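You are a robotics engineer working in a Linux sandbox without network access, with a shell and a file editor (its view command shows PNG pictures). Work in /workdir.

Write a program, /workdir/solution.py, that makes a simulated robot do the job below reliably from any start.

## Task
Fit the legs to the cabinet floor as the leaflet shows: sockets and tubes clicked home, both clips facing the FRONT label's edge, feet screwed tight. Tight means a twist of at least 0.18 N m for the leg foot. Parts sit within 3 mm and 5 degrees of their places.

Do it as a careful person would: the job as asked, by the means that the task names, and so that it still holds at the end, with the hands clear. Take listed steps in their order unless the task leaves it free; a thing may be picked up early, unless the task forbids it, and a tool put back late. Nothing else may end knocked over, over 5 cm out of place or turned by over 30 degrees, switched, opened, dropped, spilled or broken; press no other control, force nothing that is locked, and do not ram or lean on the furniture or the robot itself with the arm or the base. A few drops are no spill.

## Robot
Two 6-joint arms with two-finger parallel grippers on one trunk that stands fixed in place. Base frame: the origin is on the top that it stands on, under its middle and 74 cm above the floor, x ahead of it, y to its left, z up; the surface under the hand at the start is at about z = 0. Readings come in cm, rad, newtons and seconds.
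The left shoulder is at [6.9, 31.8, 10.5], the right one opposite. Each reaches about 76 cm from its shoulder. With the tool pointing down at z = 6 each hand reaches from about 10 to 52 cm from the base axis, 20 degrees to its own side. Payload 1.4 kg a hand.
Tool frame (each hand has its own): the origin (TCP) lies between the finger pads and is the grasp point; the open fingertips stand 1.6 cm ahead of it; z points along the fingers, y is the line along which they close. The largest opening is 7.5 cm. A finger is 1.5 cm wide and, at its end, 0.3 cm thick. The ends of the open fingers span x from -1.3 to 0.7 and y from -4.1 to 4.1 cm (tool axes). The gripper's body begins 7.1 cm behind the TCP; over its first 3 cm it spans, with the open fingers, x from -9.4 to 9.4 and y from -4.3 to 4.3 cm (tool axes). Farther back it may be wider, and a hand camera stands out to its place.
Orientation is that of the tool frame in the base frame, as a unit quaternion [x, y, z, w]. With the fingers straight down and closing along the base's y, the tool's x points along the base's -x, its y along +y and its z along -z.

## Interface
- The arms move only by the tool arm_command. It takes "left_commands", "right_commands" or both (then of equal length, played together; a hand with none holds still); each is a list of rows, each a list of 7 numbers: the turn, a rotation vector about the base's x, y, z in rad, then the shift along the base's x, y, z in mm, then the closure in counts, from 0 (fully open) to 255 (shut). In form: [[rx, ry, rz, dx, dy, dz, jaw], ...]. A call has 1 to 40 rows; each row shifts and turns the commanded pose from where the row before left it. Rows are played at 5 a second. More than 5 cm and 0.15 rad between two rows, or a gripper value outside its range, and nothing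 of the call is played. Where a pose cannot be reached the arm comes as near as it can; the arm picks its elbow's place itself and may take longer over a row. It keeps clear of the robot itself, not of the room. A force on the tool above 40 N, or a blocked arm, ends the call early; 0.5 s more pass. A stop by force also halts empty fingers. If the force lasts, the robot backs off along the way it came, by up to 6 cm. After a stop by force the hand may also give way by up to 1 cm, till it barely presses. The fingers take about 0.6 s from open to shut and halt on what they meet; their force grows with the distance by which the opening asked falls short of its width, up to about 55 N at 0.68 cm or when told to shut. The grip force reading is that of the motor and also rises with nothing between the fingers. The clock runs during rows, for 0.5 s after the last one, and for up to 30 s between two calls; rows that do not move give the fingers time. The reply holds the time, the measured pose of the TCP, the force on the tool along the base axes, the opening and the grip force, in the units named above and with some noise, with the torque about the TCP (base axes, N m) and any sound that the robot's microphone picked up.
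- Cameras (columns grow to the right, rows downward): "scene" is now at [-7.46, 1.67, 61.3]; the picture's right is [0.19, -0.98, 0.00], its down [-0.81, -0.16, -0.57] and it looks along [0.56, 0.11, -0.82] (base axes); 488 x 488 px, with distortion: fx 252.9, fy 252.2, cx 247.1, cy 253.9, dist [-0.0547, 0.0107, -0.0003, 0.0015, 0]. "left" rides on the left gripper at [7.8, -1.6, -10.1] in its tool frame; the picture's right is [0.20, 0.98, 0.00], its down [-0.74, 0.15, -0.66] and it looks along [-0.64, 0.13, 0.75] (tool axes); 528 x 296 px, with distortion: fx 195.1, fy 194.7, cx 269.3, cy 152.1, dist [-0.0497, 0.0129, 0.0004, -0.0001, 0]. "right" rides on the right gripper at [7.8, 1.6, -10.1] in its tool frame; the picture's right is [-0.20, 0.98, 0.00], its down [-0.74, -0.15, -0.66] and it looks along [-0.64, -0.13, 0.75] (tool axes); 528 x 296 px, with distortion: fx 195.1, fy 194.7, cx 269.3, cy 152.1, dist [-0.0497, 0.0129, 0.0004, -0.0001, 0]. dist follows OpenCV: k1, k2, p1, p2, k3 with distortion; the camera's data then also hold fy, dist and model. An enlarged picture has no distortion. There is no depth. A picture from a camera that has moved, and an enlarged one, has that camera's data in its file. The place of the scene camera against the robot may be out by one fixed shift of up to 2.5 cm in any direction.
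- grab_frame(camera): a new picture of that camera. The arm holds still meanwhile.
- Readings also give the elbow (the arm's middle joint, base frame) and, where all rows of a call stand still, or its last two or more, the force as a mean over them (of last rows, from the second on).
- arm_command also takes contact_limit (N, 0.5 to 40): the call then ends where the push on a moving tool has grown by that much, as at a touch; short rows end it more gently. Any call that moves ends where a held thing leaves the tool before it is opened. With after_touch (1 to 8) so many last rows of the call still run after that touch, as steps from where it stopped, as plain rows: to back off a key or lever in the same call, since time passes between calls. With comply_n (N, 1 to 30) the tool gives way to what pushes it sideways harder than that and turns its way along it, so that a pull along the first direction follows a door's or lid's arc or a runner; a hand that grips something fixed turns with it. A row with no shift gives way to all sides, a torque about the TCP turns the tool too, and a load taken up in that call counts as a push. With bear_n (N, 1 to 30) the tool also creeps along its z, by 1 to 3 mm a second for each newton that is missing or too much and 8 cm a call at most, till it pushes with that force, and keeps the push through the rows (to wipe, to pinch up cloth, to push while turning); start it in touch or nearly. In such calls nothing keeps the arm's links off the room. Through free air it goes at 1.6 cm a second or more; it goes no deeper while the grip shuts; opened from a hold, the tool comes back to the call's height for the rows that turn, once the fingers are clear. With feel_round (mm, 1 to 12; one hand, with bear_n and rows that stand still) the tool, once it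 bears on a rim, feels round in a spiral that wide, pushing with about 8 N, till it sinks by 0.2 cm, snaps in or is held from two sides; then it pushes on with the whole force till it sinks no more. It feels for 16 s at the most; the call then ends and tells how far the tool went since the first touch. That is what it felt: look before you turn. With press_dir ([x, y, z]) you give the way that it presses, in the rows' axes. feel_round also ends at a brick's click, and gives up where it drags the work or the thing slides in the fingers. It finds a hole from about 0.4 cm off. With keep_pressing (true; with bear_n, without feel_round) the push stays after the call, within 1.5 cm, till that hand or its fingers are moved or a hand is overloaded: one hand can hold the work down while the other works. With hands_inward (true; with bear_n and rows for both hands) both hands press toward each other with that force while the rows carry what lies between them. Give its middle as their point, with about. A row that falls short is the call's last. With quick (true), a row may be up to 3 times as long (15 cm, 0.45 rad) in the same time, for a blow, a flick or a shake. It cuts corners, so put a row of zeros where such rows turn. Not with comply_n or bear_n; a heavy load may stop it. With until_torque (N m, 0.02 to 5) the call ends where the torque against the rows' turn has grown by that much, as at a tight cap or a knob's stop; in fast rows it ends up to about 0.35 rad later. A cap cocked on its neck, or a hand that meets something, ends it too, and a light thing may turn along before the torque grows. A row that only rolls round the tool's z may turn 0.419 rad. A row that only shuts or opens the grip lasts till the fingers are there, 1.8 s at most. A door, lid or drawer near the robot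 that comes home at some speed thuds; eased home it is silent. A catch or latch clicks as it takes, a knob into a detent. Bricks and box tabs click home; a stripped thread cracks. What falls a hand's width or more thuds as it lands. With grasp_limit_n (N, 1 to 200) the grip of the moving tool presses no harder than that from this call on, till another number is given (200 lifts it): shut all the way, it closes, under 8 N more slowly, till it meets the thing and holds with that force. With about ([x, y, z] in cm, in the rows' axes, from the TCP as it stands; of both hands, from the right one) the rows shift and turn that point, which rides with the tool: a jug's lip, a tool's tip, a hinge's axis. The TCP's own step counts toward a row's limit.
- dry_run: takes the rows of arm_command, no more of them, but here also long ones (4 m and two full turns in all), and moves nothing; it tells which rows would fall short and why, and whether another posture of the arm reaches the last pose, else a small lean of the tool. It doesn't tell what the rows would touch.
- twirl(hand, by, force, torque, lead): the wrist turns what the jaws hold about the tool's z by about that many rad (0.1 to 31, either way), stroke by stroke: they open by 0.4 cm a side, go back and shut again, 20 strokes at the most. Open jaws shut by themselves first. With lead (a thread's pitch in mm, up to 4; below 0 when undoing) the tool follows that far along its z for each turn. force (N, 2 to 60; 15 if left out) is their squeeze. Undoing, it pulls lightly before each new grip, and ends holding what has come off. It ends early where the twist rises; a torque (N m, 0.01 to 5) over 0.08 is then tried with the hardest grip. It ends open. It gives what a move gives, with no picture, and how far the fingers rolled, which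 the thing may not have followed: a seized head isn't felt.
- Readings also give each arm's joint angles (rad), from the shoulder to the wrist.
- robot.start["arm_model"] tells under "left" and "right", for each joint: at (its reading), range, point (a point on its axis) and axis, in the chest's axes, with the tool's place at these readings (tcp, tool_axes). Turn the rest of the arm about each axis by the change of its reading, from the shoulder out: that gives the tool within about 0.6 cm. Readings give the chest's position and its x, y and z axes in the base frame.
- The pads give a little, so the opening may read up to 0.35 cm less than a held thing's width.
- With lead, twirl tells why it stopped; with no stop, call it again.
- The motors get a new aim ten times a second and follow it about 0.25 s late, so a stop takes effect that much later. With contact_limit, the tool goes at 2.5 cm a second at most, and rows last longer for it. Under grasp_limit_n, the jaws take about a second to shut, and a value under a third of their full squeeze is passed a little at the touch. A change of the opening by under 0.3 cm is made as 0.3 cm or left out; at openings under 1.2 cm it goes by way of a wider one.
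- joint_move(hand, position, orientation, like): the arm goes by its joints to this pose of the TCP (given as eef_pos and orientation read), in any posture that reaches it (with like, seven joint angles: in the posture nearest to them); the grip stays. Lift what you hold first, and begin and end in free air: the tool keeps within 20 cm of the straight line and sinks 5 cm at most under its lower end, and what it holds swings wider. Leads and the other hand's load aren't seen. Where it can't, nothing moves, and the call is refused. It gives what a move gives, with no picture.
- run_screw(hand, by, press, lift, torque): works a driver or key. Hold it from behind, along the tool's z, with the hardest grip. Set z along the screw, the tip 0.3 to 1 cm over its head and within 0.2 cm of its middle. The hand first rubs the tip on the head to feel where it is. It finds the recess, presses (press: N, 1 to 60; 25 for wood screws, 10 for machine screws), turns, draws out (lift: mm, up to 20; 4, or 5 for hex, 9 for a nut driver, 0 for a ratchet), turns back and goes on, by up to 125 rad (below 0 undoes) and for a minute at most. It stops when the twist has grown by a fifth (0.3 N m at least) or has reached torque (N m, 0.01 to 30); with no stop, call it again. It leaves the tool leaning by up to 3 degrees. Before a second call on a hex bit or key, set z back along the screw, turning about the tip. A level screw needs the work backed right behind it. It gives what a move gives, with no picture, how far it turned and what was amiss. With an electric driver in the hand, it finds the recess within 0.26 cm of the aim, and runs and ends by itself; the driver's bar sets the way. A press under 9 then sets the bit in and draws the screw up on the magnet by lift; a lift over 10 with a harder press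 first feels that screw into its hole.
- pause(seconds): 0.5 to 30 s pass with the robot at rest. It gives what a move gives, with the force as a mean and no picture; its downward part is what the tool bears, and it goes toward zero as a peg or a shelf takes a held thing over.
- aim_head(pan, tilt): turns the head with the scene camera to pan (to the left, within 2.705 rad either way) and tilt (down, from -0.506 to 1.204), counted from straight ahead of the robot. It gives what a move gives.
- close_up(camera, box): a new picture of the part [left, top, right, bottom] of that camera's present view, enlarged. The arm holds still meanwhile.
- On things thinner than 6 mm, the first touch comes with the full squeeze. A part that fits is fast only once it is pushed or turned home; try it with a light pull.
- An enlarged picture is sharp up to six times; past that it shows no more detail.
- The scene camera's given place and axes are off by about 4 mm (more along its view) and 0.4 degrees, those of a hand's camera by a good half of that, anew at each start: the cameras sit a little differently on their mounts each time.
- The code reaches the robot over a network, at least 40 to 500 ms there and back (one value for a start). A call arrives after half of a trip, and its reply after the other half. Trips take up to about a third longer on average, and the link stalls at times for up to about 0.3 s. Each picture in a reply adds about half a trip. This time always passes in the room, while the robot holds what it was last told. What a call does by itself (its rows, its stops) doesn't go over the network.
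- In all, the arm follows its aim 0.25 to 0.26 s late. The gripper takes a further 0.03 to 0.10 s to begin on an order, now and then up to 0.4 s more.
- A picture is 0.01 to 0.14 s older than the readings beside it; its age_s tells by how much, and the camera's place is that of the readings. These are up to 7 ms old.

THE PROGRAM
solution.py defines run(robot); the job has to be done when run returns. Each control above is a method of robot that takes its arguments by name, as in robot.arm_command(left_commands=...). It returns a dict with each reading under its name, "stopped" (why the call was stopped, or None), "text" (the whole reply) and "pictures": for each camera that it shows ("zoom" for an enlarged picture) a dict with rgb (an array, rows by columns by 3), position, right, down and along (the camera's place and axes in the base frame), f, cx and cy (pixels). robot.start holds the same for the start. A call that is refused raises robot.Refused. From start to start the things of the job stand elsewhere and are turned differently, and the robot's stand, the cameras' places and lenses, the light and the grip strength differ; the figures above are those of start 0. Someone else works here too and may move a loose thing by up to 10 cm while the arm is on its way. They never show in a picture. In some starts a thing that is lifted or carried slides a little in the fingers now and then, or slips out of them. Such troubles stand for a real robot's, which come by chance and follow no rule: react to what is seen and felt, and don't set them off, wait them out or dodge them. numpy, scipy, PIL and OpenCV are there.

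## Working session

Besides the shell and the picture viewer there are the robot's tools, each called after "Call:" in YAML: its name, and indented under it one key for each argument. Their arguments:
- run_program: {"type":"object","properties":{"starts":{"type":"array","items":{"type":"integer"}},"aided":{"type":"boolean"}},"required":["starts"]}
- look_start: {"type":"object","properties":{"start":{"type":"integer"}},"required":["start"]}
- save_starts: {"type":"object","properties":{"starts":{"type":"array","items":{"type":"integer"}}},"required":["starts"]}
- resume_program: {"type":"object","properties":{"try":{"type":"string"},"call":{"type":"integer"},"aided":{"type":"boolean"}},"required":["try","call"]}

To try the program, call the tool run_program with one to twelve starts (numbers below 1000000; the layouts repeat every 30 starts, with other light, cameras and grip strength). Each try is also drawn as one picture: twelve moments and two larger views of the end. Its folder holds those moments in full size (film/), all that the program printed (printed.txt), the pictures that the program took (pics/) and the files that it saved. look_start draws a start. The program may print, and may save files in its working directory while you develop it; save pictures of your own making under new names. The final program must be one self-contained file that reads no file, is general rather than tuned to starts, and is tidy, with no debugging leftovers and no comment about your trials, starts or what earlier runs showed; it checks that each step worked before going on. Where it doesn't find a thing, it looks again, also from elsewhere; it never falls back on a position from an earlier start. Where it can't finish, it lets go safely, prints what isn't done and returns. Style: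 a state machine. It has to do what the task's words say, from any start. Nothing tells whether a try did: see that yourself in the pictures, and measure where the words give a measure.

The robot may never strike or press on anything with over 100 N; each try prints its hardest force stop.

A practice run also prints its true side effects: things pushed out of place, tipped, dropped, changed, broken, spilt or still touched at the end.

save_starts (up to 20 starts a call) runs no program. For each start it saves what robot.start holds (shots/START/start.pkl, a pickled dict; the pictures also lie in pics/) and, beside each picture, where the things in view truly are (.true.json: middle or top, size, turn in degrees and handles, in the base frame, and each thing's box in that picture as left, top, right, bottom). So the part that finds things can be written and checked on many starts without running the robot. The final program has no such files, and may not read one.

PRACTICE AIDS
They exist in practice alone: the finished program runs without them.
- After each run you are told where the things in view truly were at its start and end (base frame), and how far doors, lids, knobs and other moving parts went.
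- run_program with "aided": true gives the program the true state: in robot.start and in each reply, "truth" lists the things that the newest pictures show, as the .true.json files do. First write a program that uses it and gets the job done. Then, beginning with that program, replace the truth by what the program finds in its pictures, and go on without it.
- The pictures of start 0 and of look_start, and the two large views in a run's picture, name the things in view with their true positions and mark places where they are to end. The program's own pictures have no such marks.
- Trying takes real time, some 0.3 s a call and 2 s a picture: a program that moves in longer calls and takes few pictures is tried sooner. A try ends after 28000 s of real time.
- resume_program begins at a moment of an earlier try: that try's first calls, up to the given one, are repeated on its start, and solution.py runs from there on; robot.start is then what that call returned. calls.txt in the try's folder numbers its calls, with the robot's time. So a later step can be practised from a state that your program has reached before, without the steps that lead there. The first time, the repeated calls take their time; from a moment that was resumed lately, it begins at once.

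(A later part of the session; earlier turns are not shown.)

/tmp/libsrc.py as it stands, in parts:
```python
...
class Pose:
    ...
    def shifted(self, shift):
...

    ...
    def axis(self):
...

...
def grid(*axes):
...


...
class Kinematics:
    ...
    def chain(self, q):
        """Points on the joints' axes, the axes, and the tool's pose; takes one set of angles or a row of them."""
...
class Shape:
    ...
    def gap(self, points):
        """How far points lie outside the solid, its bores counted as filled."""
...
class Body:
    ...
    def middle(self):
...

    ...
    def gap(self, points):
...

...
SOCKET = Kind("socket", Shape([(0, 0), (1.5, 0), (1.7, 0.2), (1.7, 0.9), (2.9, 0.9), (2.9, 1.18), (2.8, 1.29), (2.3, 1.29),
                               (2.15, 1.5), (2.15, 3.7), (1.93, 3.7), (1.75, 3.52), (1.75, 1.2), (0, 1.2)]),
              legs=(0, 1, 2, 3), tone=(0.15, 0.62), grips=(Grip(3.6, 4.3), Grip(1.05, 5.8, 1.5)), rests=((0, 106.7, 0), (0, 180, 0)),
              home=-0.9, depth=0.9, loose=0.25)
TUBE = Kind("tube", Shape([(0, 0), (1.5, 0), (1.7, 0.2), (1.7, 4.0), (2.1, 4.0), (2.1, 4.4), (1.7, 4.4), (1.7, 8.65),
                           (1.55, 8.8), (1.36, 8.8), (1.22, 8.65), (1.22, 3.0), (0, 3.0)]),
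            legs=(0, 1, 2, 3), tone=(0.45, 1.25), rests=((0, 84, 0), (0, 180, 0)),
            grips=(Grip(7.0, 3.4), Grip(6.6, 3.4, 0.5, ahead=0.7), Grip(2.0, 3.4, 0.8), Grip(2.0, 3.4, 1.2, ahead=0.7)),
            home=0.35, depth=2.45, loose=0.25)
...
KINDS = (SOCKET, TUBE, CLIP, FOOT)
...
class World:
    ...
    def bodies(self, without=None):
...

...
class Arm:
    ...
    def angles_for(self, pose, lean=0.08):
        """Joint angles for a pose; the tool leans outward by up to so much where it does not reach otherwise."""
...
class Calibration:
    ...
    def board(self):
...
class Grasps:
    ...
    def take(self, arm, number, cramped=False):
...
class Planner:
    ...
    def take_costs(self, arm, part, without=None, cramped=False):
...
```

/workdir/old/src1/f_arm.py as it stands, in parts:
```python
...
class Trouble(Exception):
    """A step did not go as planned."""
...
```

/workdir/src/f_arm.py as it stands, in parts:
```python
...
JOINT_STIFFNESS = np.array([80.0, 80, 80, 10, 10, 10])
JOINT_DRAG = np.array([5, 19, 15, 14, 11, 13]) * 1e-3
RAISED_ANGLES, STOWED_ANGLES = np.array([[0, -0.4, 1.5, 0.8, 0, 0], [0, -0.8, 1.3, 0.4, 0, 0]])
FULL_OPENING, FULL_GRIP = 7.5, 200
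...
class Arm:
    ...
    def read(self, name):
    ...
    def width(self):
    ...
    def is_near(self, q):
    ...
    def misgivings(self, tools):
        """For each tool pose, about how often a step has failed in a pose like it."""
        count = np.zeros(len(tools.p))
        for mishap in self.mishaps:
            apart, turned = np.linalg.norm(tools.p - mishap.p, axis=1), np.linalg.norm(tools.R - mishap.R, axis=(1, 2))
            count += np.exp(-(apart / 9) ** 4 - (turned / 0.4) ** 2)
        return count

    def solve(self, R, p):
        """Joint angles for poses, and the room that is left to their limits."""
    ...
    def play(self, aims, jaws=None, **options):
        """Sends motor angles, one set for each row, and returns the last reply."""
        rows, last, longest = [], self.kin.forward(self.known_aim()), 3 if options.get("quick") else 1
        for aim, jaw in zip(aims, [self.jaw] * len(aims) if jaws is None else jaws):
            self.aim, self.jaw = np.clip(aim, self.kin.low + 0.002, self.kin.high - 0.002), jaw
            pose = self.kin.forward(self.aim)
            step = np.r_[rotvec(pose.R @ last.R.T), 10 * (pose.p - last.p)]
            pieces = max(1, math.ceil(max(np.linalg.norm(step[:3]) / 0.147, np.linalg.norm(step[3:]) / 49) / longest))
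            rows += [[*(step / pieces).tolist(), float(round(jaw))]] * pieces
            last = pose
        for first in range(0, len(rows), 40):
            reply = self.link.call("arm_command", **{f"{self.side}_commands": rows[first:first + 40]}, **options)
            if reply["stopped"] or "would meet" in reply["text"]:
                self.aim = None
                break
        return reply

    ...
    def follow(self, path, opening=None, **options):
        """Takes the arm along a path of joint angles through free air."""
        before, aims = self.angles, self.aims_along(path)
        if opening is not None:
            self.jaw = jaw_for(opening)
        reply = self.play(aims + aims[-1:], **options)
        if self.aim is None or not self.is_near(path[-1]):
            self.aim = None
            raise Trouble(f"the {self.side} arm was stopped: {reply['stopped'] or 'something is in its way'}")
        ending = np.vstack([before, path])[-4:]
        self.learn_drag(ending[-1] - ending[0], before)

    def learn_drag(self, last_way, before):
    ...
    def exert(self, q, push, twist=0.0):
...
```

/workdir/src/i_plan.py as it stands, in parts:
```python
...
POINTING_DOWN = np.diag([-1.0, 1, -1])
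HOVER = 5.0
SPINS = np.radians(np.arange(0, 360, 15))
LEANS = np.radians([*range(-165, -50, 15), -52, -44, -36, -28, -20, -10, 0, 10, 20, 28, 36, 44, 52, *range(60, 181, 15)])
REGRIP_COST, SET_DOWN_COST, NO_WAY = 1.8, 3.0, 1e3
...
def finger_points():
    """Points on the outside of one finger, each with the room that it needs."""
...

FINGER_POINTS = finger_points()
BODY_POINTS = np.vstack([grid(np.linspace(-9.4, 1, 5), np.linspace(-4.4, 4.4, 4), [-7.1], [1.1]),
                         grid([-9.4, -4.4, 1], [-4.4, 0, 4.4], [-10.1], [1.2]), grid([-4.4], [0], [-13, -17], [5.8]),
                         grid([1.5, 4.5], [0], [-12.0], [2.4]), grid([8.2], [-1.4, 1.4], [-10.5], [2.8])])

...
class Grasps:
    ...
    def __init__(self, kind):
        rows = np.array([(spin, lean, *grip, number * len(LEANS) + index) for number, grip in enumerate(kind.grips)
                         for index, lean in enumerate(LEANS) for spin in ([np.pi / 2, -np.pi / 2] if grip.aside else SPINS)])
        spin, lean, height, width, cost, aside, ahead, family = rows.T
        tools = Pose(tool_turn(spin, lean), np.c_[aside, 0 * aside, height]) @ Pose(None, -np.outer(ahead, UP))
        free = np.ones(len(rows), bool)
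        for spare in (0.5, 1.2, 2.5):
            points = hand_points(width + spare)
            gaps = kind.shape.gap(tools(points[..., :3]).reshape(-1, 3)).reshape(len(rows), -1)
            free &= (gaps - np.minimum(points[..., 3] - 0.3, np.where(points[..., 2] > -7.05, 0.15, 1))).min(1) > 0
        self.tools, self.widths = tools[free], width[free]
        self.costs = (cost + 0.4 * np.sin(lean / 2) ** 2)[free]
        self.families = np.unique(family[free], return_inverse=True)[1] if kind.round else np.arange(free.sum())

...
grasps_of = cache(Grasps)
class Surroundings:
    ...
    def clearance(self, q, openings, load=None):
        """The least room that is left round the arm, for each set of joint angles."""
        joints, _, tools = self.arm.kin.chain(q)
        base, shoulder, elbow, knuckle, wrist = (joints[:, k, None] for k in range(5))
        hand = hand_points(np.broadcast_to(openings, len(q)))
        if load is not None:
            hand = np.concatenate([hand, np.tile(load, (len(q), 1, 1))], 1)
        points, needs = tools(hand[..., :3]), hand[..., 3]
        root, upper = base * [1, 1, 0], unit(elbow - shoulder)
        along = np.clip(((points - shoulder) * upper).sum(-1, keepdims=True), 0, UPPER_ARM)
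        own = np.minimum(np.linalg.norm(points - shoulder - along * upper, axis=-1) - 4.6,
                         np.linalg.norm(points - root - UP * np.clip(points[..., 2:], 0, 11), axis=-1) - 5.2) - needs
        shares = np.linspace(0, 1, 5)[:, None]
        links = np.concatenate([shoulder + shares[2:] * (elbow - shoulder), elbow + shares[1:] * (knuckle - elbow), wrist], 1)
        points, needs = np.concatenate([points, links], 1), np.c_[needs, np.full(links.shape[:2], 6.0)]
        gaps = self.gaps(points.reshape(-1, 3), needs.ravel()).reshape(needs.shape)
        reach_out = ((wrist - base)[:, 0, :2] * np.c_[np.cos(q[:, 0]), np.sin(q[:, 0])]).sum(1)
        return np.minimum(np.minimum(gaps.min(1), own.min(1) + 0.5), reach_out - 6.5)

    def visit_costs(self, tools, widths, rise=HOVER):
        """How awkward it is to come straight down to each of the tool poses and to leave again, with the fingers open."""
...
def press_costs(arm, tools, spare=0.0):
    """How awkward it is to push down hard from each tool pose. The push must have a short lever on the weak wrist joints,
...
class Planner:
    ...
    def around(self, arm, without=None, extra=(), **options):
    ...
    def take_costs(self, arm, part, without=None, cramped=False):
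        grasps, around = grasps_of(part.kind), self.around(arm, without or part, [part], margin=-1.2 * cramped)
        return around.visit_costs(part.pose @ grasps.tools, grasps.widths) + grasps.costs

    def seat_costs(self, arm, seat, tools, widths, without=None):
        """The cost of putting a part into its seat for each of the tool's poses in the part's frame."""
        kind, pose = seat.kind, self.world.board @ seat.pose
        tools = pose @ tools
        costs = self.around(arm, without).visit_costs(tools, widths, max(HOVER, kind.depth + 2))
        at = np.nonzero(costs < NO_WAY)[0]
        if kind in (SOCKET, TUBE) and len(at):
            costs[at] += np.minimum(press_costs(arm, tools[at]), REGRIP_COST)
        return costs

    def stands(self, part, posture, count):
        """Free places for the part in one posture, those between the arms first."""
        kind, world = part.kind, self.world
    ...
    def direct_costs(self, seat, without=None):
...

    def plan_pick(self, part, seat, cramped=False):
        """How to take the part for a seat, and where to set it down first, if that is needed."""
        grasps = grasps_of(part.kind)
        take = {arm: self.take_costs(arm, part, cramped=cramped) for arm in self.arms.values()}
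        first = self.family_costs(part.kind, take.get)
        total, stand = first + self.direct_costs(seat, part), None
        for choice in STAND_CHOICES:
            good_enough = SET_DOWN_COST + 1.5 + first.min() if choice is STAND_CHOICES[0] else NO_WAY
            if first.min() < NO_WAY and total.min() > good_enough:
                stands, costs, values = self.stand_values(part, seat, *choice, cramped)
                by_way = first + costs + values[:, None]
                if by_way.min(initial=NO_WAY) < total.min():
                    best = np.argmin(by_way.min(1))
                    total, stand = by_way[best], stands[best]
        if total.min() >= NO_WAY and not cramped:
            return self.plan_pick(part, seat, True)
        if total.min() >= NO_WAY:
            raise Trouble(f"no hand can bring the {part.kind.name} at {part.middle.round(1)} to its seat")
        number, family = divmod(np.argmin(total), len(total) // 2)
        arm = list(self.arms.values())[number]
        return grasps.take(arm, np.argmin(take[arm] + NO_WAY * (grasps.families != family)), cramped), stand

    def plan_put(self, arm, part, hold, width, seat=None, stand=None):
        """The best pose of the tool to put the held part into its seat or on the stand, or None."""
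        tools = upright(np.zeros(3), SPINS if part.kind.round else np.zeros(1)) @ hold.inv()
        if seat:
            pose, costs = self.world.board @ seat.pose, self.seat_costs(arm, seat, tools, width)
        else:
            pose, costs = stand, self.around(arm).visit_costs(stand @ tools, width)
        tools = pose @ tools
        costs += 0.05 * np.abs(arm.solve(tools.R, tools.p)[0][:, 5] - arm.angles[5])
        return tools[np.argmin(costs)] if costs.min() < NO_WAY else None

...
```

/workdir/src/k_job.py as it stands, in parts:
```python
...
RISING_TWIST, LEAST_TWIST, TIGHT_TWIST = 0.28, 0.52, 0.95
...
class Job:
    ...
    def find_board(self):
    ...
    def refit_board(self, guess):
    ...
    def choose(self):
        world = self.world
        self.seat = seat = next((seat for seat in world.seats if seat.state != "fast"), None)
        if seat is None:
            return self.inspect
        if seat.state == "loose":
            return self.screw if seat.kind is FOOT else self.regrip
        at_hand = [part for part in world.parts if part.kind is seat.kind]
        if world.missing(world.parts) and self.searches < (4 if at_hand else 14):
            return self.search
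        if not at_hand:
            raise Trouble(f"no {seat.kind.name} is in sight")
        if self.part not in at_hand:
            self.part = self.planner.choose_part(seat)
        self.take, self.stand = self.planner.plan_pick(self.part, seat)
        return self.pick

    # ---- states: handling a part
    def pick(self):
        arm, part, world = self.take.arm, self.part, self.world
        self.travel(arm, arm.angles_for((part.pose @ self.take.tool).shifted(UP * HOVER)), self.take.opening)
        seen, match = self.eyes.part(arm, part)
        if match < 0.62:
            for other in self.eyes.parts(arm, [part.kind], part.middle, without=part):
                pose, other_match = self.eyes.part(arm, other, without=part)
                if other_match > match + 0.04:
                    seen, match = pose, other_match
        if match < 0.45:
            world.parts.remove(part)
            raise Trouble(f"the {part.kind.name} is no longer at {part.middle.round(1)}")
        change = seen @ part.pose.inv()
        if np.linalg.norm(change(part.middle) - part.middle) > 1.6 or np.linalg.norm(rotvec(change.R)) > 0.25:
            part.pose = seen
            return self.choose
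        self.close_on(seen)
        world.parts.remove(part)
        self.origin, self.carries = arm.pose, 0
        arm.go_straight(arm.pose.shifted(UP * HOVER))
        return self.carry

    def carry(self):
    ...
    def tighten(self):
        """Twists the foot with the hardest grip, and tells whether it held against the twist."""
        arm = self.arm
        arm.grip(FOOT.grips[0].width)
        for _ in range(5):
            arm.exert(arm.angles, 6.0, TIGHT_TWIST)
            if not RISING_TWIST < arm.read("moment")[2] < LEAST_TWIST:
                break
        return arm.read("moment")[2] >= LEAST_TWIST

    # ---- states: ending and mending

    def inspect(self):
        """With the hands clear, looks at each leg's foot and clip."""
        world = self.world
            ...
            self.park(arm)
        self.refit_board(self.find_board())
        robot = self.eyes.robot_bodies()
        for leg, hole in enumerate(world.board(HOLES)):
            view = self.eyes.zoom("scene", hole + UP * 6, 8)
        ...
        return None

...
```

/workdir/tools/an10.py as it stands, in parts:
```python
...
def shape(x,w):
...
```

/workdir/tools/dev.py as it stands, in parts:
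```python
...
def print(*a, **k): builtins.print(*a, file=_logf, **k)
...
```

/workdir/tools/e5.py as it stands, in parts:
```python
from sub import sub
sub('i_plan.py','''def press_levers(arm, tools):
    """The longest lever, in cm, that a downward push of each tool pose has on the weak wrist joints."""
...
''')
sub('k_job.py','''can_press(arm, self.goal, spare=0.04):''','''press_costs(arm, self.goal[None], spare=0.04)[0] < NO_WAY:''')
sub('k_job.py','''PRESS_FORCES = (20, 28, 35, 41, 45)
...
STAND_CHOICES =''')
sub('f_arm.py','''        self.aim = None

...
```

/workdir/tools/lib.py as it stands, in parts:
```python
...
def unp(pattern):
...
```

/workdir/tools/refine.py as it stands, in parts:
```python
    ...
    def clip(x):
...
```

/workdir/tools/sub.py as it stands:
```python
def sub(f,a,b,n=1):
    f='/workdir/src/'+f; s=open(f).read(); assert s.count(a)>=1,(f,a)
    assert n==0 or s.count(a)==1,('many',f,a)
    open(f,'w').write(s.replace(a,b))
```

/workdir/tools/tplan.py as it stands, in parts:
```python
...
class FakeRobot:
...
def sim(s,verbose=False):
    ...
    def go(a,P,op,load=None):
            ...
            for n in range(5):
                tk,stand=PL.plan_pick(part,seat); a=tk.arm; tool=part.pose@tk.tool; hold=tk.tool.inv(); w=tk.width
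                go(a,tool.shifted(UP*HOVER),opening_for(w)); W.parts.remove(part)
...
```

```bash
cd /workdir/tools && python3 t19.py 2>&1 | head -12 | cut -c1-220; cat > _e.py <<'E'
from sub import sub
sub('f_arm.py','''            if reply["stopped"] or "would meet" in reply["text"]:''','''            if reply["stopped"] or "out of reach" in reply["text"]:''')
sub('f_arm.py','''        if self.aim is None or not self.is_near(path[-1]):
            self.aim = None
            raise Trouble(f"the {self.side} arm was stopped: {reply['stopped'] or 'something is in its way'}")
        ending = np.vstack([before, path])[-4:]
        self.learn_drag(ending[-1] - ending[0], before)
''','''        if reply["stopped"] or not self.is_near(path[-1]):
            self.aim = None
            raise Trouble(f"the {self.side} arm was stopped: {reply['stopped'] or 'something is in its way'}")
        if self.aim is None or len(path) > 1 and np.abs(self.aim - self.motor_angles).max() > MOST_LAG:
            self.aim = None
        else:
            ending = np.vstack([before, path])[-4:]
            self.learn_drag(ending[-1] - ending[0], before)
''')
sub('f_arm.py','''JOINT_DRAG = np.array([5, 19, 15, 14, 11, 13]) * 1e-3
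''','''JOINT_DRAG, MOST_LAG = np.array([5, 19, 15, 14, 11, 13]) * 1e-3, 0.06
''')
sub('f_arm.py','''            apart, turned = np.linalg.norm(tools.p - mishap.p, axis=1), np.linalg.norm(tools.R - mishap.R, axis=(1, 2))
            count += np.exp(-(apart / 9) ** 4 - (turned / 0.4) ** 2)
''','''            aside = np.linalg.norm((tools.p - mishap.p)[:, :2], axis=1)
            turned = np.linalg.norm(tools.R - mishap.R, axis=(1, 2))
            count += np.exp(-(aside / 3) ** 2 - (turned / 0.4) ** 2)
''')
sub('k_job.py','''                break
        return arm.read("moment")[2] >= LEAST_TWIST
''','''                break
        tight = arm.read("moment")[2] >= LEAST_TWIST
        arm.exert(arm.angles, 0.0)
        return tight
''')
sub('k_job.py','''            self.refit_board(self.find_board())
            return self.carry
''','''            return self.carry
''')
sub('i_plan.py','''FINGER_POINTS = finger_points()
''','''FINGER_POINTS = finger_points()
PAD_POINTS = np.array([(x, y, z) for x, y, z in grid(np.arange(0.75, -6, -0.3), [-1, 1], np.arange(1.65, -4, -0.3))
                       if x > 0.85 * z - 2.0])
''')
sub('i_plan.py','''        self.tools, self.widths = tools[free], width[free]
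''','''        for k in np.nonzero(free)[0]:
            free[k] = kind.shape.gap(tools[k](PAD_POINTS * [1, width[k] / 2 + 0.3, 1])).min() > 0.28
        self.tools, self.widths = tools[free], width[free]
''')
sub('i_plan.py','''        at = np.nonzero(costs < NO_WAY)[0]
        if kind in (SOCKET, TUBE) and len(at):
            costs[at] += np.minimum(press_costs(arm, tools[at]), REGRIP_COST)
        return costs
''','''        at = np.nonzero(costs < NO_WAY)[0]
        if len(at):
            q, shut = arm.solve(tools.R[at], tools.p[at])[0], np.broadcast_to(widths, len(costs))[at]
            costs[at] += NO_WAY * (self.around(arm, without, margin=-1.0).clearance(q, shut) < 0)
            costs[at] += np.minimum(press_costs(arm, tools[at]), REGRIP_COST) * (kind in (SOCKET, TUBE))
        return costs
''')
E
python3 _e.py; cat > t22.py <<'E'
from lib import *
for k in KINDS:
    t0=time.time(); g=grasps_of(k); print(k.name,len(g.widths),g.families.max()+1,round(time.time()-t0,2))
    if k is TUBE:
        for p in sorted({(round(g.tools.p[i][2],1),round(math.degrees(math.acos(np.clip(-g.tools.axis[i,2],-1,1)))),round(g.tools.R[i][2,0],2),g.costs[i].round(1)) for i in range(len(g.widths))}): print(tuple(map(float,p)),end=' ')
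        print()
E
python3 t22.py; git -C /workdir status 2>/dev/null | head -3
```

```text
body guard cases
036_start16/s0090.pkl true [-0.61 -0.22  2.38  0.98  0.    0.44] base 1.5 [  8.2  -1.4 -10.5   2.8] upper 0.4 [  8.2  -1.4 -10.5   2.8] plate 4.6 [ 0.75 -5.11 -2.    0.61] tcp [14.2 -7.6 -6.9]
036_start16/s0090.pkl motor [-0.59 -0.22  2.38  1.03  0.03  0.41] base 0.7 [  8.2  -1.4 -10.5   2.8] upper -0.6 [  8.2  -1.4 -10.5   2.8] plate 3.8 [ 0.75  -4.616 -0.7    0.506] tcp [12.7 -7.1 -6.7]
036_start31/s0389.pkl true [-1.54 -0.49  2.52  0.99  0.13  0.81] base 1.9 [  8.2  -1.4 -10.5   2.8] upper 1.0 [ 0.75 -6.45 -6.    0.93] plate 1.4 [ 0.55  -3.75   1.55   0.326] tcp [  1.5 -14.1  -6.6]
036_start31/s0389.pkl motor [-1.53 -0.49  2.51  0.94  0.12  0.8 ] base 2.3 [  8.2  -1.4 -10.5   2.8] upper 1.8 [  8.2  -1.4 -10.5   2.8] plate 1.7 [ 0.55  -4.111  1.55   0.326] tcp [  1.7 -15.5  -6.4]
036_start7/s0085.pkl true [-1.19 -0.4   2.5   1.04  0.    0.64] base 0.6 [  8.2  -1.4 -10.5   2.8] upper 0.2 [  8.2  -1.4 -10.5   2.8] plate 1.2 [ 0.55  -3.761  1.55   0.326] tcp [  7.  -10.4  -6.9]
036_start7/s0085.pkl motor [-1.19 -0.4   2.49  1.03  0.01  0.66] base 1.1 [  8.2  -1.4 -10.5   2.8] upper 0.6 [  8.2  -1.4 -10.5   2.8] plate 1.4 [ 0.55  -3.761  1.55   0.326] tcp [  7.2 -11.3  -6.6]
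036_start9/s0402.pkl true [-1.28 -0.12  2.41  1.15 -0.18  0.53] base 2.1 [ 0.75  -5.954 -3.3    0.714] upper 0.6 [  8.2  -1.4 -10.5   2.8] plate 1.4 [-0.533 -3.75   1.55   0.326] tcp [ 8.  -8.8 -6.6]
036_start9/s0402.pkl motor [-1.25 -0.11  2.41  1.14 -0.16  0.51] base 2.1 [  8.2  -1.4 -10.5   2.8] upper 0.3 [  8.2  -1.4 -10.5   2.8] plate 1.1 [-0.533 -3.75   1.55   0.326] tcp [ 7.9 -8.9 -6.9]
screw cases
right 0.0 4.08407044966673 [-0.009 -0.006  0.008  0.026 -0.025  0.087]
0 (array([ 1.25 , -0.004,  1.832,  1.314, -0.   , -1.892]), np.float64(0.08036212844914571)) [ 1.25  -0.004  1.832  1.314 -0.    -1.892]
socket 1176 49 0.21
tube 1584 66 0.34
(1.3, 165.0, -0.26, 1.6) (1.3, 165.0, 0.26, 1.6) (1.3, 180.0, -0.0, 1.6) (1.4, 150.0, -0.5, 1.6) (1.4, 150.0, 0.5, 1.6) (1.5, 135.0, -0.71, 1.5) (1.5, 135.0, 0.71, 1.5) (1.6, 120.0, -0.87, 1.5) (1.6, 120.0, 0.87, 1.5) (1.8, 105.0, -0.97, 1.5) (1.8, 105.0, 0.97, 1.5) (2.0, 60.0, 0.87, 0.9) (2.0, 75.0, 0.97, 0.9) (2.0, 90.0, 1.0, 1.0) (2.0, 90.0, 1.0, 1.4) (2.0, 105.0, 0.97, 1.1) (2.0, 120.0, -0.87, 1.1) (2.0, 120.0, 0.87, 1.1) (2.0, 135.0, -0.71, 1.1) (2.0, 135.0, 0.71, 1.1) (2.0, 150.0, -0.5, 1.2) (2.0, 165.0, -0.26, 1.2) (2.0, 180.0, -0.0, 1.2) (2.2, 75.0, 0.97, 1.3) (2.4, 60.0, 0.87, 1.3) (6.2, 120.0, -0.87, 0.8) (6.4, 105.0, -0.97, 0.8) (6.6, 90.0, -1.0, 0.7) (6.8, 75.0, -0.97, 0.6) (6.8, 75.0, 0.97, 0.6) (7.0, 0.0, 0.0, 0.0) (7.0, 10.0, -0.17, 0.0) (7.0, 10.0, 0.17, 0.0) (7.0, 20.0, -0.34, 0.0) (7.0, 20.0, 0.34, 0.0) (7.0, 28.0, -0.47, 0.0) (7.0, 28.0, 0.47, 0.0) (7.0, 36.0, -0.59, 0.0) (7.0, 36.0, 0.59, 0.0) (7.0, 44.0, -0.69, 0.1) (7.0, 44.0, 0.69, 0.1) (7.0, 52.0, -0.79, 0.1) (7.0, 52.0, -0.79, 0.6) (7.0, 52.0, 0.79, 0.1) (7.0, 52.0, 0.79, 0.6) (7.0, 60.0, -0.87, 0.1) (7.0, 60.0, -0.87, 0.6) (7.0, 60.0, 0.87, 0.1) (7.0, 60.0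, 0.87, 0.6) (7.0, 75.0, -0.97, 0.1) (7.0, 75.0, 0.97, 0.1) (7.0, 90.0, -1.0, 0.2) (7.0, 105.0, -0.97, 0.3) (7.0, 120.0, -0.87, 0.3) (7.0, 135.0, -0.71, 0.3) (7.1, 44.0, -0.69, 0.6) (7.1, 44.0, 0.69, 0.6) (7.2, 28.0, -0.47, 0.5) (7.2, 28.0, 0.47, 0.5) (7.2, 36.0, -0.59, 0.5) (7.2, 36.0, 0.59, 0.5) (7.3, 0.0, 0.0, 0.5) (7.3, 10.0, -0.17, 0.5) (7.3, 10.0, 0.17, 0.5) (7.3, 20.0, -0.34, 0.5) (7.3, 20.0, 0.34, 0.5) 
clip 507 507 0.43
foot 1440 60 0.19
```

```bash
cd /workdir/tools && python3 t18.py 2>&1 | cut -c1-200
```

```text
036_start4 152 p [-0.7  0.   2. ] z.z -0.00 x.z -1.00 free margin -0.1  closed to 4.0 cm, not to 3.4 cm
036_start4 251 p [0. 0. 7.] z.z -0.00 x.z -1.00 free margin 2.0 , 4.5] M[0.02, 0.14, 0.06] w3.25
036_start4 583 p [-0.7  0.2  6.6] z.z -0.00 x.z -1.00 free margin 2.0 0.2] M[0.01, -0.07, -0.01] w3.24
036_start4 607 p [0. 0. 7.] z.z -0.72 x.z -0.69 free margin 2.0  4.8] M[0.54, -0.35, -0.2] w3.29
036_start11 189 p [-0.6  0.   2.4] z.z -0.62 x.z -0.79 free margin -1.0  closed to 4.0 cm, not to 3.4 cm
036_start11 254 p [-0.6  0.   2.4] z.z -0.62 x.z 0.79 free margin 0.2 , 3.3] M[-0.1, 0.01, 0.07] w3.25
036_start19 181 p [-0.6  0.   2.4] z.z -0.62 x.z -0.79 free margin -1.0  closed to 4.0 cm, not to 3.4 cm
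036_start19 278 p [0. 0. 7.] z.z -0.26 x.z -0.97 free margin 2.0 , 4.9] M[0.12, 0.01, 0.06] w3.29
036_start19 298 p [0. 0. 7.] z.z -0.72 x.z -0.69 free margin 2.0  2.8] M[-0.03, 0.08, 0.01] w3.29
036_start5 145 p [-0.6  0.2  6.2] z.z 0.50 x.z -0.87 free margin 0.7  3.3] M[0.17, 0.04, -0.03] w3.22
036_start5 161 p [0. 0. 7.] z.z -0.72 x.z -0.69 free margin 2.0  4.3] M[0.45, 0.03, -0.08] w3.22
036_start13 227 p [-0.6 -0.2  6.2] z.z 0.50 x.z -0.87 free margin 0.7 3.2] M[-0.04, 0.23, -0.03] w3.22
036_start13 248 p [0. 0. 7.] z.z -0.62 x.z 0.79 free margin 1.2 , 4.1] M[0.09, 0.0, -0.03] w3.29
036_start14 162 p [-0.7  0.   6.8] z.z -0.26 x.z 0.97 free margin 0.7 9, 4.5] M[0.02, 0.03, 0.05] w3.3
036_start14 180 p [0. 0. 7.] z.z -0.72 x.z -0.69 free margin 2.0 , 2.4] M[0.0, 0.12, -0.08] w3.29
036_start16 266 p [-0.7  0.   6.6] z.z -0.00 x.z -1.00 free margin 2.0 l 6 stand [ 16.38 -54.     1.67]
036_start16 268 p [0. 0. 7.] z.z -0.00 x.z -1.00 free margin 2.0  5.6] M[0.15, 0.09, -0.07] w3.31
036_start16 285 p [0. 0. 7.] z.z -0.72 x.z -0.69 free margin 2.0 , 4.2] M[0.19, 0.69, 0.21] w3.31
032_start2 153 p [0. 0. 7.] z.z -0.26 x.z 0.97 free margin 0.5 -0.5] M[-0.02, 0.02, 0.08] w3.31
032_start2 173 p [0. 0. 7.] z.z -0.72 x.z 0.69 free margin 1.2 3.4] M[-0.11, 0.03, -0.03] w3.31
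032_start3 159 p [0. 0. 7.] z.z 0.26 x.z -0.97 free margin 2.0 -0.5] M[0.07, 0.02, -0.05] w3.26
032_start3 179 p [0. 0. 7.] z.z -0.72 x.z -0.69 free margin 2.0 1.2] M[0.07, -0.06, -0.12] w3.23
032_start18 166 p [0. 0. 7.] z.z -0.72 x.z 0.69 free margin 1.2  0.7] M[-0.13, -0.01, 0.02] w3.3
032_start17 199 p [-0.5 -0.1  7. ] z.z -0.62 x.z -0.79 free margin 2.0 , 2.4] M[0.09, 0.08, 0.01] w3.21
031_start0 217 p [-0.4 -0.1  7.2] z.z -0.81 x.z 0.59 free margin 1.4  2.8] M[-0.04, 0.05, 0.06] w3.19
```

```bash
cd /workdir/tools && cat > _e.py <<'E'
from sub import sub
sub('i_plan.py','''np.linalg.norm(points - shoulder - along * upper, axis=-1) - 4.6,''','''np.linalg.norm(points - shoulder - along * upper, axis=-1) - 5.9 - min(self.margin, 0),''')
E
python3 _e.py; (python3 tplan.py 0 1 2 3 4 5 6 7 8 9 > /tmp/p1.txt 2>&1 &  python3 tplan.py 10 11 12 13 14 15 16 17 18 19 > /tmp/p2.txt 2>&1; wait); cat /tmp/p1.txt /tmp/p2.txt | cut -c1-200
```

```text
socket 1176 49 0.22
tube 1584 66 0.35
clip 507 507 1.15
foot 1440 60 0.2
0 [32. 21.] 17s rows 457
     L0/0>0 | L0/0>0 | L10/10>10 | L0/0>0
     L20/20>20 | L20/20>20 | R36/50>36 reL10 | R20/20>20
     L28/28>28@36,24 L0/0>0 | L20/20>20
     L44/44>44 sL0:4.1 | L10/10>10 sL0:4.3 | R36/36>36 sL12:2.5 | R20/20>20 sL0:4.2
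1 [ 32. -19.] 18s rows 437
     L20/20>20 | L0/0>0 | R10/10>10 | R10/10>10
     R20/20>20 | R10/10>10 | R10/10>10 | R10/10>10
     L20/20>20 | L0/0>0@18,12 R10/10>10
     R36/36>36 sR18:2.5 | R10/10>10 sR0:4.2 | R28/28>28 sR0:4.2 | R10/10>10 sR0:4.3
2 [ 32. -19.] 21s rows 479
     L20/20>20 | L0/0>0 | R10/10>10 | R0/0>0
     R75/9>9@33,-15 R44/40>44 reR20 | R10/10>10 | R10/10>10 | R20/20>20
     L10/10>10 | L0/0>0@24,12 R10/10>10
     R44/44>44 sR18:2.5 | R10/10>10 sR0:4.2 | R44/44>44 sR0:4.2 | R10/10>10 sR0:4.3
3 [ 32. -19.] 24s rows 518
     L20/20>20 | L0/0>0 | R10/10>10 | R0/0>0
     R105/21>21@14,9 L44/40>44 reR20 | R10/10>10 | R10/10>10 | R10/10>10
     L10/10>10 | L0/0>0@18,12 R10/10>10
     R44/44>44 sR18:2.5 | R10/10>10 sR0:4.2 | R28/28>28 sR0:4.2 | R10/10>10 sR0:4.3
4 [ 32. -19.] 21s rows 533
     L20/20>20 | L0/0>0 | R10/10>10 | R20/20>20
     R90/6>6@14,9 L44/40>44 reR20 | R10/10>10 | R10/10>10 | R105/21>21@30,-19 R44/40>44 reR10
     L20/20>20 | L0/0>0@24,12 R10/10>10
     R36/36>36 sR18:2.5 | R10/10>10 sR0:4.2 | R28/28>28 sR0:4.2 | R10/10>10 sR0:4.3
5 [ 32. -19.] 16s rows 505
     R10/10>10 | L0/0>0 | R10/10>10 | R20/20>20
     R120/39>36@15,14 L44/40>44 reR20 | R10/10>10 | R10/10>10 | R10/10>10
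     L10/10>10 | L0/0>0@24,12 R10/10>10
     R36/36>36 sR18:2.5 | R10/10>10 sR0:4.2 | R28/28>28 sR0:4.2 | R10/10>10 sR0:4.3
6 [ 32. -19.] 11s rows 450
     L20/20>20 | L0/0>0 | R10/10>10 | R20/20>20
     R20/20>20 | R10/10>10 | R10/10>10 | R10/10>10
     L10/10>10 | L20/20>20@18,12 R10/10>10
     R44/44>44 sR18:2.5 | R10/10>10 sR0:4.2 | R28/28>28 sR0:4.2 | R10/10>10 sR0:4.3
7 [ 27. -19.] 10s rows 415
     L10/10>10 | L10/10>10 | R10/10>10 | R10/10>10
     R10/10>10 | R10/10>10 | R10/10>10 | R0/0>0
     L10/10>10 | L0/0>0@24,12 R10/10>10
     R20/20>20 sR6:3.6 | R10/10>10 sR0:4.2 | R10/10>10 sR0:4.2 | -
8 [ 32. -19.] 10s rows 438
     L20/20>20 | L0/0>0 | R10/10>10 | R20/20>20
     R20/20>20 | R10/10>10 | R10/10>10 | R10/10>10
     L20/20>20 | L28/28>28@24,-18 R0/0>0
     R36/36>36 sR18:2.5 | R10/10>10 sR0:4.2 | R36/36>36 sR0:4.2 | R10/10>10 sR0:4.3
9 [ 32. -14.] 10s rows 413
     L10/10>10 | L0/0>0 | R28/28>28 | R10/10>10
     R20/20>20 | R10/10>10 | R10/10>10 | R10/10>10
     L10/10>10 | L20/20>20@30,-12 R0/0>0
     R28/28>28 sL18:2.0 | R20/20>20 sL0:4.1 | R10/10>10 sR0:4.1 | -
socket 1176 49 0.22
tube 1584 66 0.36
clip 507 507 1.16
foot 1440 60 0.2
10 [32. -9.] 43s rows 588
     L10/10>10 | L0/0>0 | R20/20>20 | L36/36>36 reR0
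     R90/6>6@27,-15 L44/40>44 reL20 | R10/10>10 | R10/10>10 | R75/9>9@39,-3 R44/40>44 reR10
     L10/10>10 | L36/36>36@36,-12 R0/0>0
     R36/36>36 sL12:2.3 | R20/20>20 sL0:4.2 | R10/10>10 sR0:4.2 | L105/42>42@22,-4 R28/35>28 sR0:4.3
11 [ 32. -19.] 18s rows 476
     R20/20>20 | L0/0>0 | R10/10>10 | R0/0>0
     R90/6>6@14,9 L44/40>44 reR20 | R10/10>10 | R10/10>10 | R10/10>10
     L28/28>28 | R36/36>36
     R28/28>28 sR18:2.5 | R10/10>10 sR0:4.2 | R20/20>20 sR0:4.2 | R10/10>10 sR0:4.3
Traceback (most recent call last):
  File "/workdir/tools/tplan.py", line 57, in <module>
    for s in map(int,sys.argv[1:]): sim(s)
                                    ~~~^^^
  File "/workdir/tools/tplan.py", line 42, in sim
    go(a,put.shifted(UP*(HOVER if stand else k.depth+2)),w,np.c_[hold(k.shape.corners[::4]),np.full(len(k.shape.corners[::4]),.5)])
         ^^^^^^^^^^^
AttributeError: 'NoneType' object has no attribute 'shifted'
```

```bash
cd /workdir/tools && python3 - <<'E'
s=open('tplan.py').read()
s=s.replace("                go(a,put.shifted(","                if put is None: raise Trouble('put None %s stand %s opening %.1f width %.1f'%(a.side,stand and stand.p,tk.opening,w))\n                go(a,put.shifted(")
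open('tplan.py','w').write(s)
E
(python3 tplan.py 12 13 14 15 > /tmp/p1.txt 2>&1 &  python3 tplan.py 16 17 18 19 > /tmp/p2.txt 2>&1; wait); cat /tmp/p1.txt /tmp/p2.txt | grep -v '^[stcf]' | cut -c1-200
```

```text
12 [32. 21.] 17s rows 407
     L0/0>0 | L0/0>0 | L10/10>10 | L0/0>0
     L20/20>20 | L52/32>52 reL10 | R28/28>28 | R10/10>10
     L20/20>20 |  !!put None left stand [18. 48.  0.] opening 5.8 width 4.4
     L20/20>20 sL0:4.1 | L10/10>10 sL0:4.3 | R36/36>36 sL12:2.5 | R20/20>20 sL0:4.2
13 [32. 21.] 17s rows 467
     L0/0>0 | L0/0>0 | L10/10>10 | L0/0>0
     L10/10>10 | L10/10>10 | R105/21>21@27,14 L52/32>52 reL10 | L10/10>10
     L0/0>0 | L10/10>10
     L20/20>20 sL0:4.1 | L36/36>36 sL0:4.3 | R36/36>36 sL12:2.5 | R20/20>20 sL0:4.2
14 [32. -9.] 19s rows 460
     L10/10>10 | L0/0>0 | R28/28>28 | L36/36>36 reR0
     R75/9>9@33,-14 R44/40>44 reL20 | R10/10>10 | R10/10>10 | R10/10>10
     L10/10>10 | L44/44>44
     R36/36>36 sL12:2.3 | R28/28>28 sL0:4.2 | R10/10>10 sR0:4.2 | R10/10>10 sR0:4.3
15 [ 32. -19.] 17s rows 447
     L20/20>20 | L0/0>0 | R10/10>10 | R20/20>20
     R75/9>9@33,-15 R44/40>44 reR20 | R10/10>10 | R10/10>10 | R20/20>20
     L10/10>10 | R28/28>28
     R28/28>28 sR18:2.5 | R10/10>10 sR0:4.2 | R20/20>20 sR0:4.2 | R20/20>20 sR0:4.3
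16 [ 27. -19.] 16s rows 494
     L10/10>10 | L0/0>0 | R10/10>10 | R10/10>10
     R10/10>10 | R10/10>10 | R10/10>10 | R90/6>6@14,9 L44/40>44@24,-24 R0/0>0
     L20/20>20 | R20/20>20
     R28/28>28 sR6:3.6 | R10/10>10 sR0:4.2 | R20/20>20 sR0:4.2 | -
17 [ 32. -19.] 15s rows 458
     L20/20>20 | L0/0>0 | R10/10>10 | R10/10>10
     R28/28>28 | R10/10>10 | R10/10>10 | R52/35>52 reR10
     L20/20>20 | L0/0>0@24,12 R10/10>10
     R28/28>28 sR18:2.5 | R10/10>10 sR0:4.2 | R28/28>28 sR0:4.2 | R10/10>10 sR0:4.3
18 [ 32. -19.] 17s rows 491
     L20/20>20 | L0/0>0 | R10/10>10 | R20/20>20
     R20/20>20 | R36/48>36 reL10 | R10/10>10 | R0/0>0
     L20/20>20 | L0/0>0@24,12 R10/10>10
     R44/44>44 sR18:2.5 | R10/10>10 sR0:4.2 | R28/28>28 sR0:4.2 | R20/20>20 sR0:4.3
19 [ 32. -19.] 23s rows 451
     R10/10>10 | L0/0>0 | R10/10>10 | R20/20>20
     R90/6>6@14,9 L44/40>44 reR20 | R10/10>10 | R10/10>10 | R10/10>10
     L10/10>10 | L44/44>44@30,-18 R0/0>0
     R28/28>28 sR18:2.5 | R10/10>10 sR0:4.2 | R28/28>28 sR0:4.2 | -
```

```bash
cd /workdir/tools && cat > _e.py <<'E'
from sub import sub
sub('i_plan.py','''            pose, costs = stand, self.around(arm).visit_costs(stand @ tools, width)
''','''            roomy, cramped = (self.around(arm, margin=margin).visit_costs(stand @ tools, width) for margin in (0, CRAMPED))
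            pose, costs = stand, np.minimum(roomy, cramped + REGRIP_COST)
''')
sub('i_plan.py','''margin=-1.2 * cramped)''','''margin=CRAMPED * cramped)''')
sub('i_plan.py','''self.around(arm, without, margin=-1.0).clearance(q, shut)''','''self.around(arm, without, margin=CRAMPED).clearance(q, shut)''')
sub('i_plan.py','''HOVER = 5.0
''','''HOVER, CRAMPED = 5.0, -1.2
''')
E
python3 _e.py; python3 tplan.py 12 | tail -5; ls ../runs/036_start4/*.pkl | tail -32 | tr '\n' ' '; grep -n -A12 '^\[689\]' ../runs/036_start4/log.txt | cut -c1-420; grep -n -B12 '^\[689\]' ../runs/036_start4/log.txt | cut -c1-420
```

```text
12 [32. 21.] 11s rows 448
     L0/0>0 | L0/0>0 | L10/10>10 | L0/0>0
     L20/20>20 | L52/32>52 reL10 | R28/28>28 | R10/10>10
     L20/20>20 | L28/28>28@18,48 L0/0>0
     L20/20>20 sL0:4.1 | L10/10>10 sL0:4.3 | R36/36>36 sL12:2.5 | R20/20>20 sL0:4.2
../runs/036_start4/s0793.pkl ../runs/036_start4/s0812.pkl ../runs/036_start4/s0831.pkl ../runs/036_start4/s0850.pkl ../runs/036_start4/s0869.pkl ../runs/036_start4/s0888.pkl ../runs/036_start4/s0907.pkl ../runs/036_start4/stock0061.pkl ../runs/036_start4/stock0186.pkl ../runs/036_start4/stock0219.pkl ../runs/036_start4/stock0251.pkl ../runs/036_start4/stock0286.pkl ../runs/036_start4/stock0319.pkl ../runs/036_start4/stock0352.pkl ../runs/036_start4/stock0384.pkl ../runs/036_start4/stock0416.pkl ../runs/036_start4/stock0449.pkl ../runs/036_start4/stock0483.pkl ../runs/036_start4/stock0517.pkl ../runs/036_start4/stock0549.pkl ../runs/036_start4/stock0583.pkl ../runs/036_start4/stock0717.pkl ../runs/036_start4/stock0736.pkl ../runs/036_start4/stock0755.pkl ../runs/036_start4/stock0774.pkl ../runs/036_start4/stock0793.pkl ../runs/036_start4/stock0812.pkl ../runs/036_start4/stock0831.pkl ../runs/036_start4/stock0850.pkl ../runs/036_start4/stock0869.pkl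 ../runs/036_start4/stock0888.pkl ../runs/036_start4/stock0907.pkl 305:[689] t=1144 RECOVER 
306-      truth [('floor', 32.0, -19.0, 1.1, 0), ('clip', 50.2, 9.2, 0.9, 0), ('clip', 43.3, 19.6, 0.9, 0), ('socket', 40.0, -33.5, 3.0, 0), ('tube', 20.0, -56.5, 2.1, 84), ('foot', 15.5, -58.0, 2.3, 0), ('socket', 24.5, -4.5, 3.0, 0), ('tube', 39.7, -33.6, 11.7, 0), ('foot', 50.8, -56.9, 2.3, 0), ('socket', 24.5, -33.5, 3.0, 0), ('tube', 24.5, -4.5, 6.8, 0), ('foot', 12.4, -68.4, 2.3, 0), ('socket', 40.0, -4.5, 3.0,
307-[691] t=1148 SURVEY 
308-[717] t=1171 TAKE_STOCK 
309-     board [ 31.78 -19.11   2.  ] -0.009 leaflet [ 50.39 -20.28  -0.  ] holder [ 34.12 -58.52   2.2 ]
310-      [('clip', 50.5, 8.9, 0, 0.85), ('clip', 43.7, 19.4, 0, 0.81), ('tube', 19.4, -56.4, 84, 0.75), ('foot', 50.3, -57.0, 0, 0.71), ('foot', 39.2, -73.5, 0, 0.67), ('foot', 15.0, -57.8, 0, 0.65), ('foot', 11.8, -68.1, 0, 0.56)] cpu 10.7
311-Setback: no hand can bring the tube at [ 19.4 -56.4   2.1] to its seat
312-[717] t=1171 RECOVER 
313-      truth [('floor', 32.0, -19.0, 1.1, 0), ('clip', 50.2, 9.2, 0.9, 0), ('clip', 43.3, 19.6, 0.9, 0), ('socket', 40.0, -33.5, 3.0, 0), ('tube', 20.0, -56.5, 2.1, 84), ('foot', 15.5, -58.0, 2.3, 0), ('socket', 24.5, -4.5, 3.0, 0), ('tube', 40.0, -33.5, 6.8, 0), ('foot', 50.8, -56.9, 2.3, 0), ('socket', 24.5, -33.5, 3.0, 0), ('tube', 24.5, -4.5, 6.8, 0), ('foot', 12.4, -68.4, 2.3, 0), ('socket', 40.0, -4.5, 3.0, 
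314-[717] t=1171 SURVEY 
315-[736] t=1196 TAKE_STOCK 
316-     board [ 31.79 -19.12   2.  ] -0.009 leaflet [ 50.38 -20.29  -0.  ] holder [ 34.1  -58.52   2.2 ]
317-      [('clip', 50.5, 8.9, 0, 0.85), ('clip', 43.7, 19.4, 0, 0.81), ('tube', 19.5, -56.4, 84, 0.76), ('foot', 50.3, -57.0, 0, 0.71), ('foot', 39.2, -73.5, 0, 0.69), ('foot', 15.1, -57.8, 0, 0.66), ('foot', 11.8, -68.1, 0, 0.55)] cpu 10.7
293-[674] t=1125 CARRY 
294-[675] t=1127 ALIGN 
295-     held m0.74 n277 [-0.6  0.8 -0.8  0.1  0.  -0. ] (1) f058
296-     site m0.77 n617 [ 3.2 -0.7 -1.8 -0.7  0.3  0. ] (1) f059 o0.97/162
297-[679] t=1131 INSERT true off [-3. -1. 49.] thought [-0.9 -1.  32.4] yaw -71.0
298-     enter True [-0.2  0.  15.9  0.   0.1  0. ] F[1.5, 0.3, 2.7] M[0.0, 0.1, -0.05] w3.25
299-     bear (2.0,) [-0.8 -0.2  0.4  0.2  0.3 -0.1] F[3.2, 0.2, 8.6] M[0.02, 0.1, -0.02] w3.25
300-[685] t=1138 PRESS 
301-      ~ 686 1139.7 arm_command None heard: snap
302-     exert (20,) [-0.6  0.4 -0.3  0.2  0.4  0.1] F[-1.0, -0.3, 18.3] M[0.03, -0.1, 0.01] w3.25
303-     exert (0.0,) [ 0.   0.5  2.3  0.  -0.  -0. ] F[1.1, -0.7, 2.1] M[0.06, -0.05, 0.05] w3.25
304-Setback: no hand can bring the tube at [ 19.4 -56.4   2.1] to its seat
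305:[689] t=1144 RECOVER 
```

```bash
cd /workdir/tools && cat > t23.py <<'E'
from lib import *
name,job=unp('036_start4/s0717.pkl'); W=job.world; P=job.planner
tube=[p for p in W.parts if p.kind is TUBE][0]; print(tube.pose.p,tube.pose.axis)
def rep(tag):
    for a in job.arms.values():
        for cr in (False,True):
            c=P.take_costs(a,tube,cramped=cr); print(tag,a.side,cr,(c<NO_WAY).sum(),c.min().round(2))
rep('all')
keep=list(W.parts); W.parts=[p for p in keep if p is tube or np.linalg.norm(p.middle-tube.middle)>8]; rep('nofoot')
W.parts=keep; h=W.holder; W.holder=None; rep('noholder')
v=job.eyes.wide['scene']
E
python3 t23.py; ls ../runs/036_start4/ | head -20; ls ../runs/036_start4/film
```

```text
[ 17.782 -52.314   1.657] [ 0.378 -0.92   0.105]
all left False 0 1000.0
all left True 0 1000.0
all right False 0 1000.0
all right True 0 1000.0
nofoot left False 0 1000.0
nofoot left True 0 1000.0
nofoot right False 20 0.36
nofoot right True 28 0.38
noholder left False 0 1000.0
noholder left True 0 1000.0
noholder right False 0 1000.0
noholder right True 0 1000.0
calls.txt
drag.txt
f001_add.png
f002_add.png
f003_add.png
f004_add.png
f005_add.png
f006_add.png
f007_add.png
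f008_add.png
f009_add.png
f010_add.png
f011_add.png
f012_add.png
f013_add.png
f014_add.png
f015_add.png
f016_add.png
f017_add.png
f018_add.png
00_0s.png
01_673s.png
02_1009s.png
03_1196s.png
04_1239s.png
05_1295s.png
06_1316s.png
07_1343s.png
08_1364s.png
09_1388s.png
10_1416s.png
11_1419s.png
```

```bash
cd /workdir/tools && cat > _e.py <<'E'
from sub import sub
sub('i_plan.py','''    def plan_pick(self, part, seat, cramped=False):
        """How to take the part for a seat, and where to set it down first, if that is needed."""
''','''    def plan_pick(self, part, seat, aside=False, cramped=False):
        """How to take the part for a seat, and where to set it down first, if that is needed or asked for; or None."""
''')
sub('i_plan.py','''        total, stand = first + self.direct_costs(seat, part), None
''','''        total, stand = first + self.direct_costs(seat, part) + NO_WAY * aside, None
''')
sub('i_plan.py','''        if total.min() >= NO_WAY and not cramped:
            return self.plan_pick(part, seat, True)
        if total.min() >= NO_WAY:
            raise Trouble(f"no hand can bring the {part.kind.name} at {part.middle.round(1)} to its seat")
''','''        if total.min() >= NO_WAY:
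            return None if cramped else self.plan_pick(part, seat, aside, True)
''')
sub('i_plan.py','''    def plan_put(self''','''    def plan_clearing(self, blocked):
        """A part that lies in the way of another, its seat, how to take it, and where to set it aside."""
        neighbours = [part for part in self.world.parts if part is not blocked and blocked.gap(part.corners).min() < 6]
        for part in sorted(neighbours, key=lambda part: blocked.gap(part.corners).min()):
            seat = next(seat for seat in self.world.seats if seat.kind is part.kind and seat.state == "empty")
            plan = self.plan_pick(part, seat, aside=True)
            if plan:
                return part, seat, plan
        raise Trouble(f"no hand can bring the {blocked.kind.name} at {blocked.middle.round(1)} to its seat")

    def plan_put(self''')
sub('k_job.py','''        self.take, self.stand = self.planner.plan_pick(self.part, seat)
        return self.pick
''','''        plan = self.planner.plan_pick(self.part, seat)
        if plan is None:
            self.part, self.seat, plan = self.planner.plan_clearing(self.part)
        self.take, self.stand = plan
        return self.pick
''')
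E
python3 _e.py; python3 - <<'E'
s=open('tplan.py').read()
s=s.replace("tk,stand=PL.plan_pick(part,seat); a=tk.arm","pl=PL.plan_pick(part,seat)\n                if pl is None: raise Trouble('no pick %s'%part.middle)\n                tk,stand=pl; a=tk.arm")
open('tplan.py','w').write(s)
E
cat >> t23.py <<'E'
W.holder=h
part,seat,(tk,stand)=P.plan_clearing(tube); print(part.kind.name,part.middle,seat,tk.arm.side,tk.opening,stand.p)
E
python3 t23.py | tail -1; grep -n -B8 -A4 '~ 443' ../runs/036_start19/log.txt | cut -c1-200; grep -n '^44[0-5]' ../runs/036_start19/calls.txt | cut -c1-200
```

```text
foot [ 15.034 -57.759   2.279] the back left foot right 7.5 [ 30. -24.   2.]
235-     bear (2.0,) [-0.3  0.6  1.   0.2  0.1  0.1] F[2.4, -5.0, 7.5] M[0.1, -0.04, -0.04] w4.22
236-[432] t=686 SET_CLIP 
237-     bear (6.0,) [-0.2  0.4 -1.   0.2  0.2  0.1] F[1.6, -3.2, 10.5] M[0.03, -0.06, 0.06] w4.22
238-     exert (0.0,) [-0.1  0.2  1.  -0.  -0.  -0. ] F[-0.7, -0.1, 1.2] M[-0.05, -0.04, 0.03] w4.22
239-     site m0.72 n1264 [ 2.3  0.9  2.1 -0.   0.3 -0.2] (1) f062 o0.81/393
240-     seated m0.72 n354 [ 0.4 -0.5 -0.2 -0.  -0.2 -0. ] (5) f063
241-[439] t=692 PICK left the front right clip at [57.2  9.7  0.9] tilt 0 grasp 36 w4.4 tool 36 stand [ 24. -18.   2.]
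242-     part m0.83 n377 [-0.6  5.2 -1.1  0.4  0.4  0.5] (1) f064
243:      ~ 443 708.1 arm_command None the left forearm leant on something, up to 5 N
244-     settle [-5.1  0.9 -3.3  0.4  1.  -0. ]
245-     settle [0.4 1.4 0.9 0.1 0.1 0. ]
246-     grip F[-4.9, 3.4, -0.1] M[-0.05, 0.0, -0.07] w4.11
247-[449] t=716 CARRY 
440:440 704.1 s arm_command
441:441 704.4 s close_up
442:442 706.9 s arm_command
443:443 708.1 s arm_command
444:444 709.2 s arm_command
445:445 710.4 s arm_command
```

```bash
cd /workdir/tools && cat > t24.py <<'E'
from lib import *
name,job=unp('036_start19/s0439.pkl'); W=job.world; a=job.take.arm; T=job.part.pose@job.take.tool; q=a.angles_for(T)
pts,_,tool=a.kin.chain(q); print(q,pts.round(1),tool.p,tool.R,W.leaflet.p,W.leaflet.yaw,W.board.p, a.offsets, a.kin.low, a.kin.high)
for b in W.bodies():
    g=[round(float(b.gap(np.linspace(pts[i],pts[i+1],10)).min()),1) for i in (1,2,3)]+[round(float(b.gap(np.linspace(pts[4],pts[4]+tool.axis*10,10)).min()),1)]
    if min(g)<14: print(b.middle.round(1),g)
E
python3 t24.py; ls ../runs/036_start19/film ../runs/036_start19/pics | head -30
```

```text
[-0.454  0.919  0.953  0.86  -0.49  -0.825] [[ 6.  30.  10.5]
 [ 7.8 29.1 10.5]
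 [26.7 19.9 26.5]
 [49.3  8.9 25. ]
 [51.9  7.6 18.2]
 [51.9  7.6 18.2]] [57.456 10.396  2.165] [[-0.72  -0.457  0.523]
 [-0.369  0.89   0.268]
 [-0.588 -0.    -0.809]] [ 48.755 -17.602   0.   ] 0.010413039033428982 [ 31.328 -18.597   2.   ] [-0.007  0.006  0.004  0.041 -0.039  0.06 ] [-3.019 -1.536  0.035 -1.536 -1.536 -2.059] [2.583 2.059 3.054 1.536 1.536 2.059]
[ 31.3 -18.6   1.1] [21.0, 23.0, 16.2, 11.1]
[ 58.4 -17.5  13.3] [31.7, 11.2, 5.6, 4.7]
[57.2  9.7  0.9] [38.5, 23.2, 16.4, 8.3]
../runs/036_start19/film:
00_0s.png
01_49s.png
02_124s.png
03_246s.png
04_364s.png
05_417s.png
06_455s.png
07_565s.png
08_783s.png
09_1078s.png
10_1197s.png
11_1319s.png

../runs/036_start19/pics:
000_left.json
000_left.png
000_right.json
000_right.png
000_scene.json
000_scene.png
001_scene.json
001_scene.png
002_left.json
002_left.png
003_right.json
003_right.png
018_scene.json
018_scene.png
019_zoom.json
```

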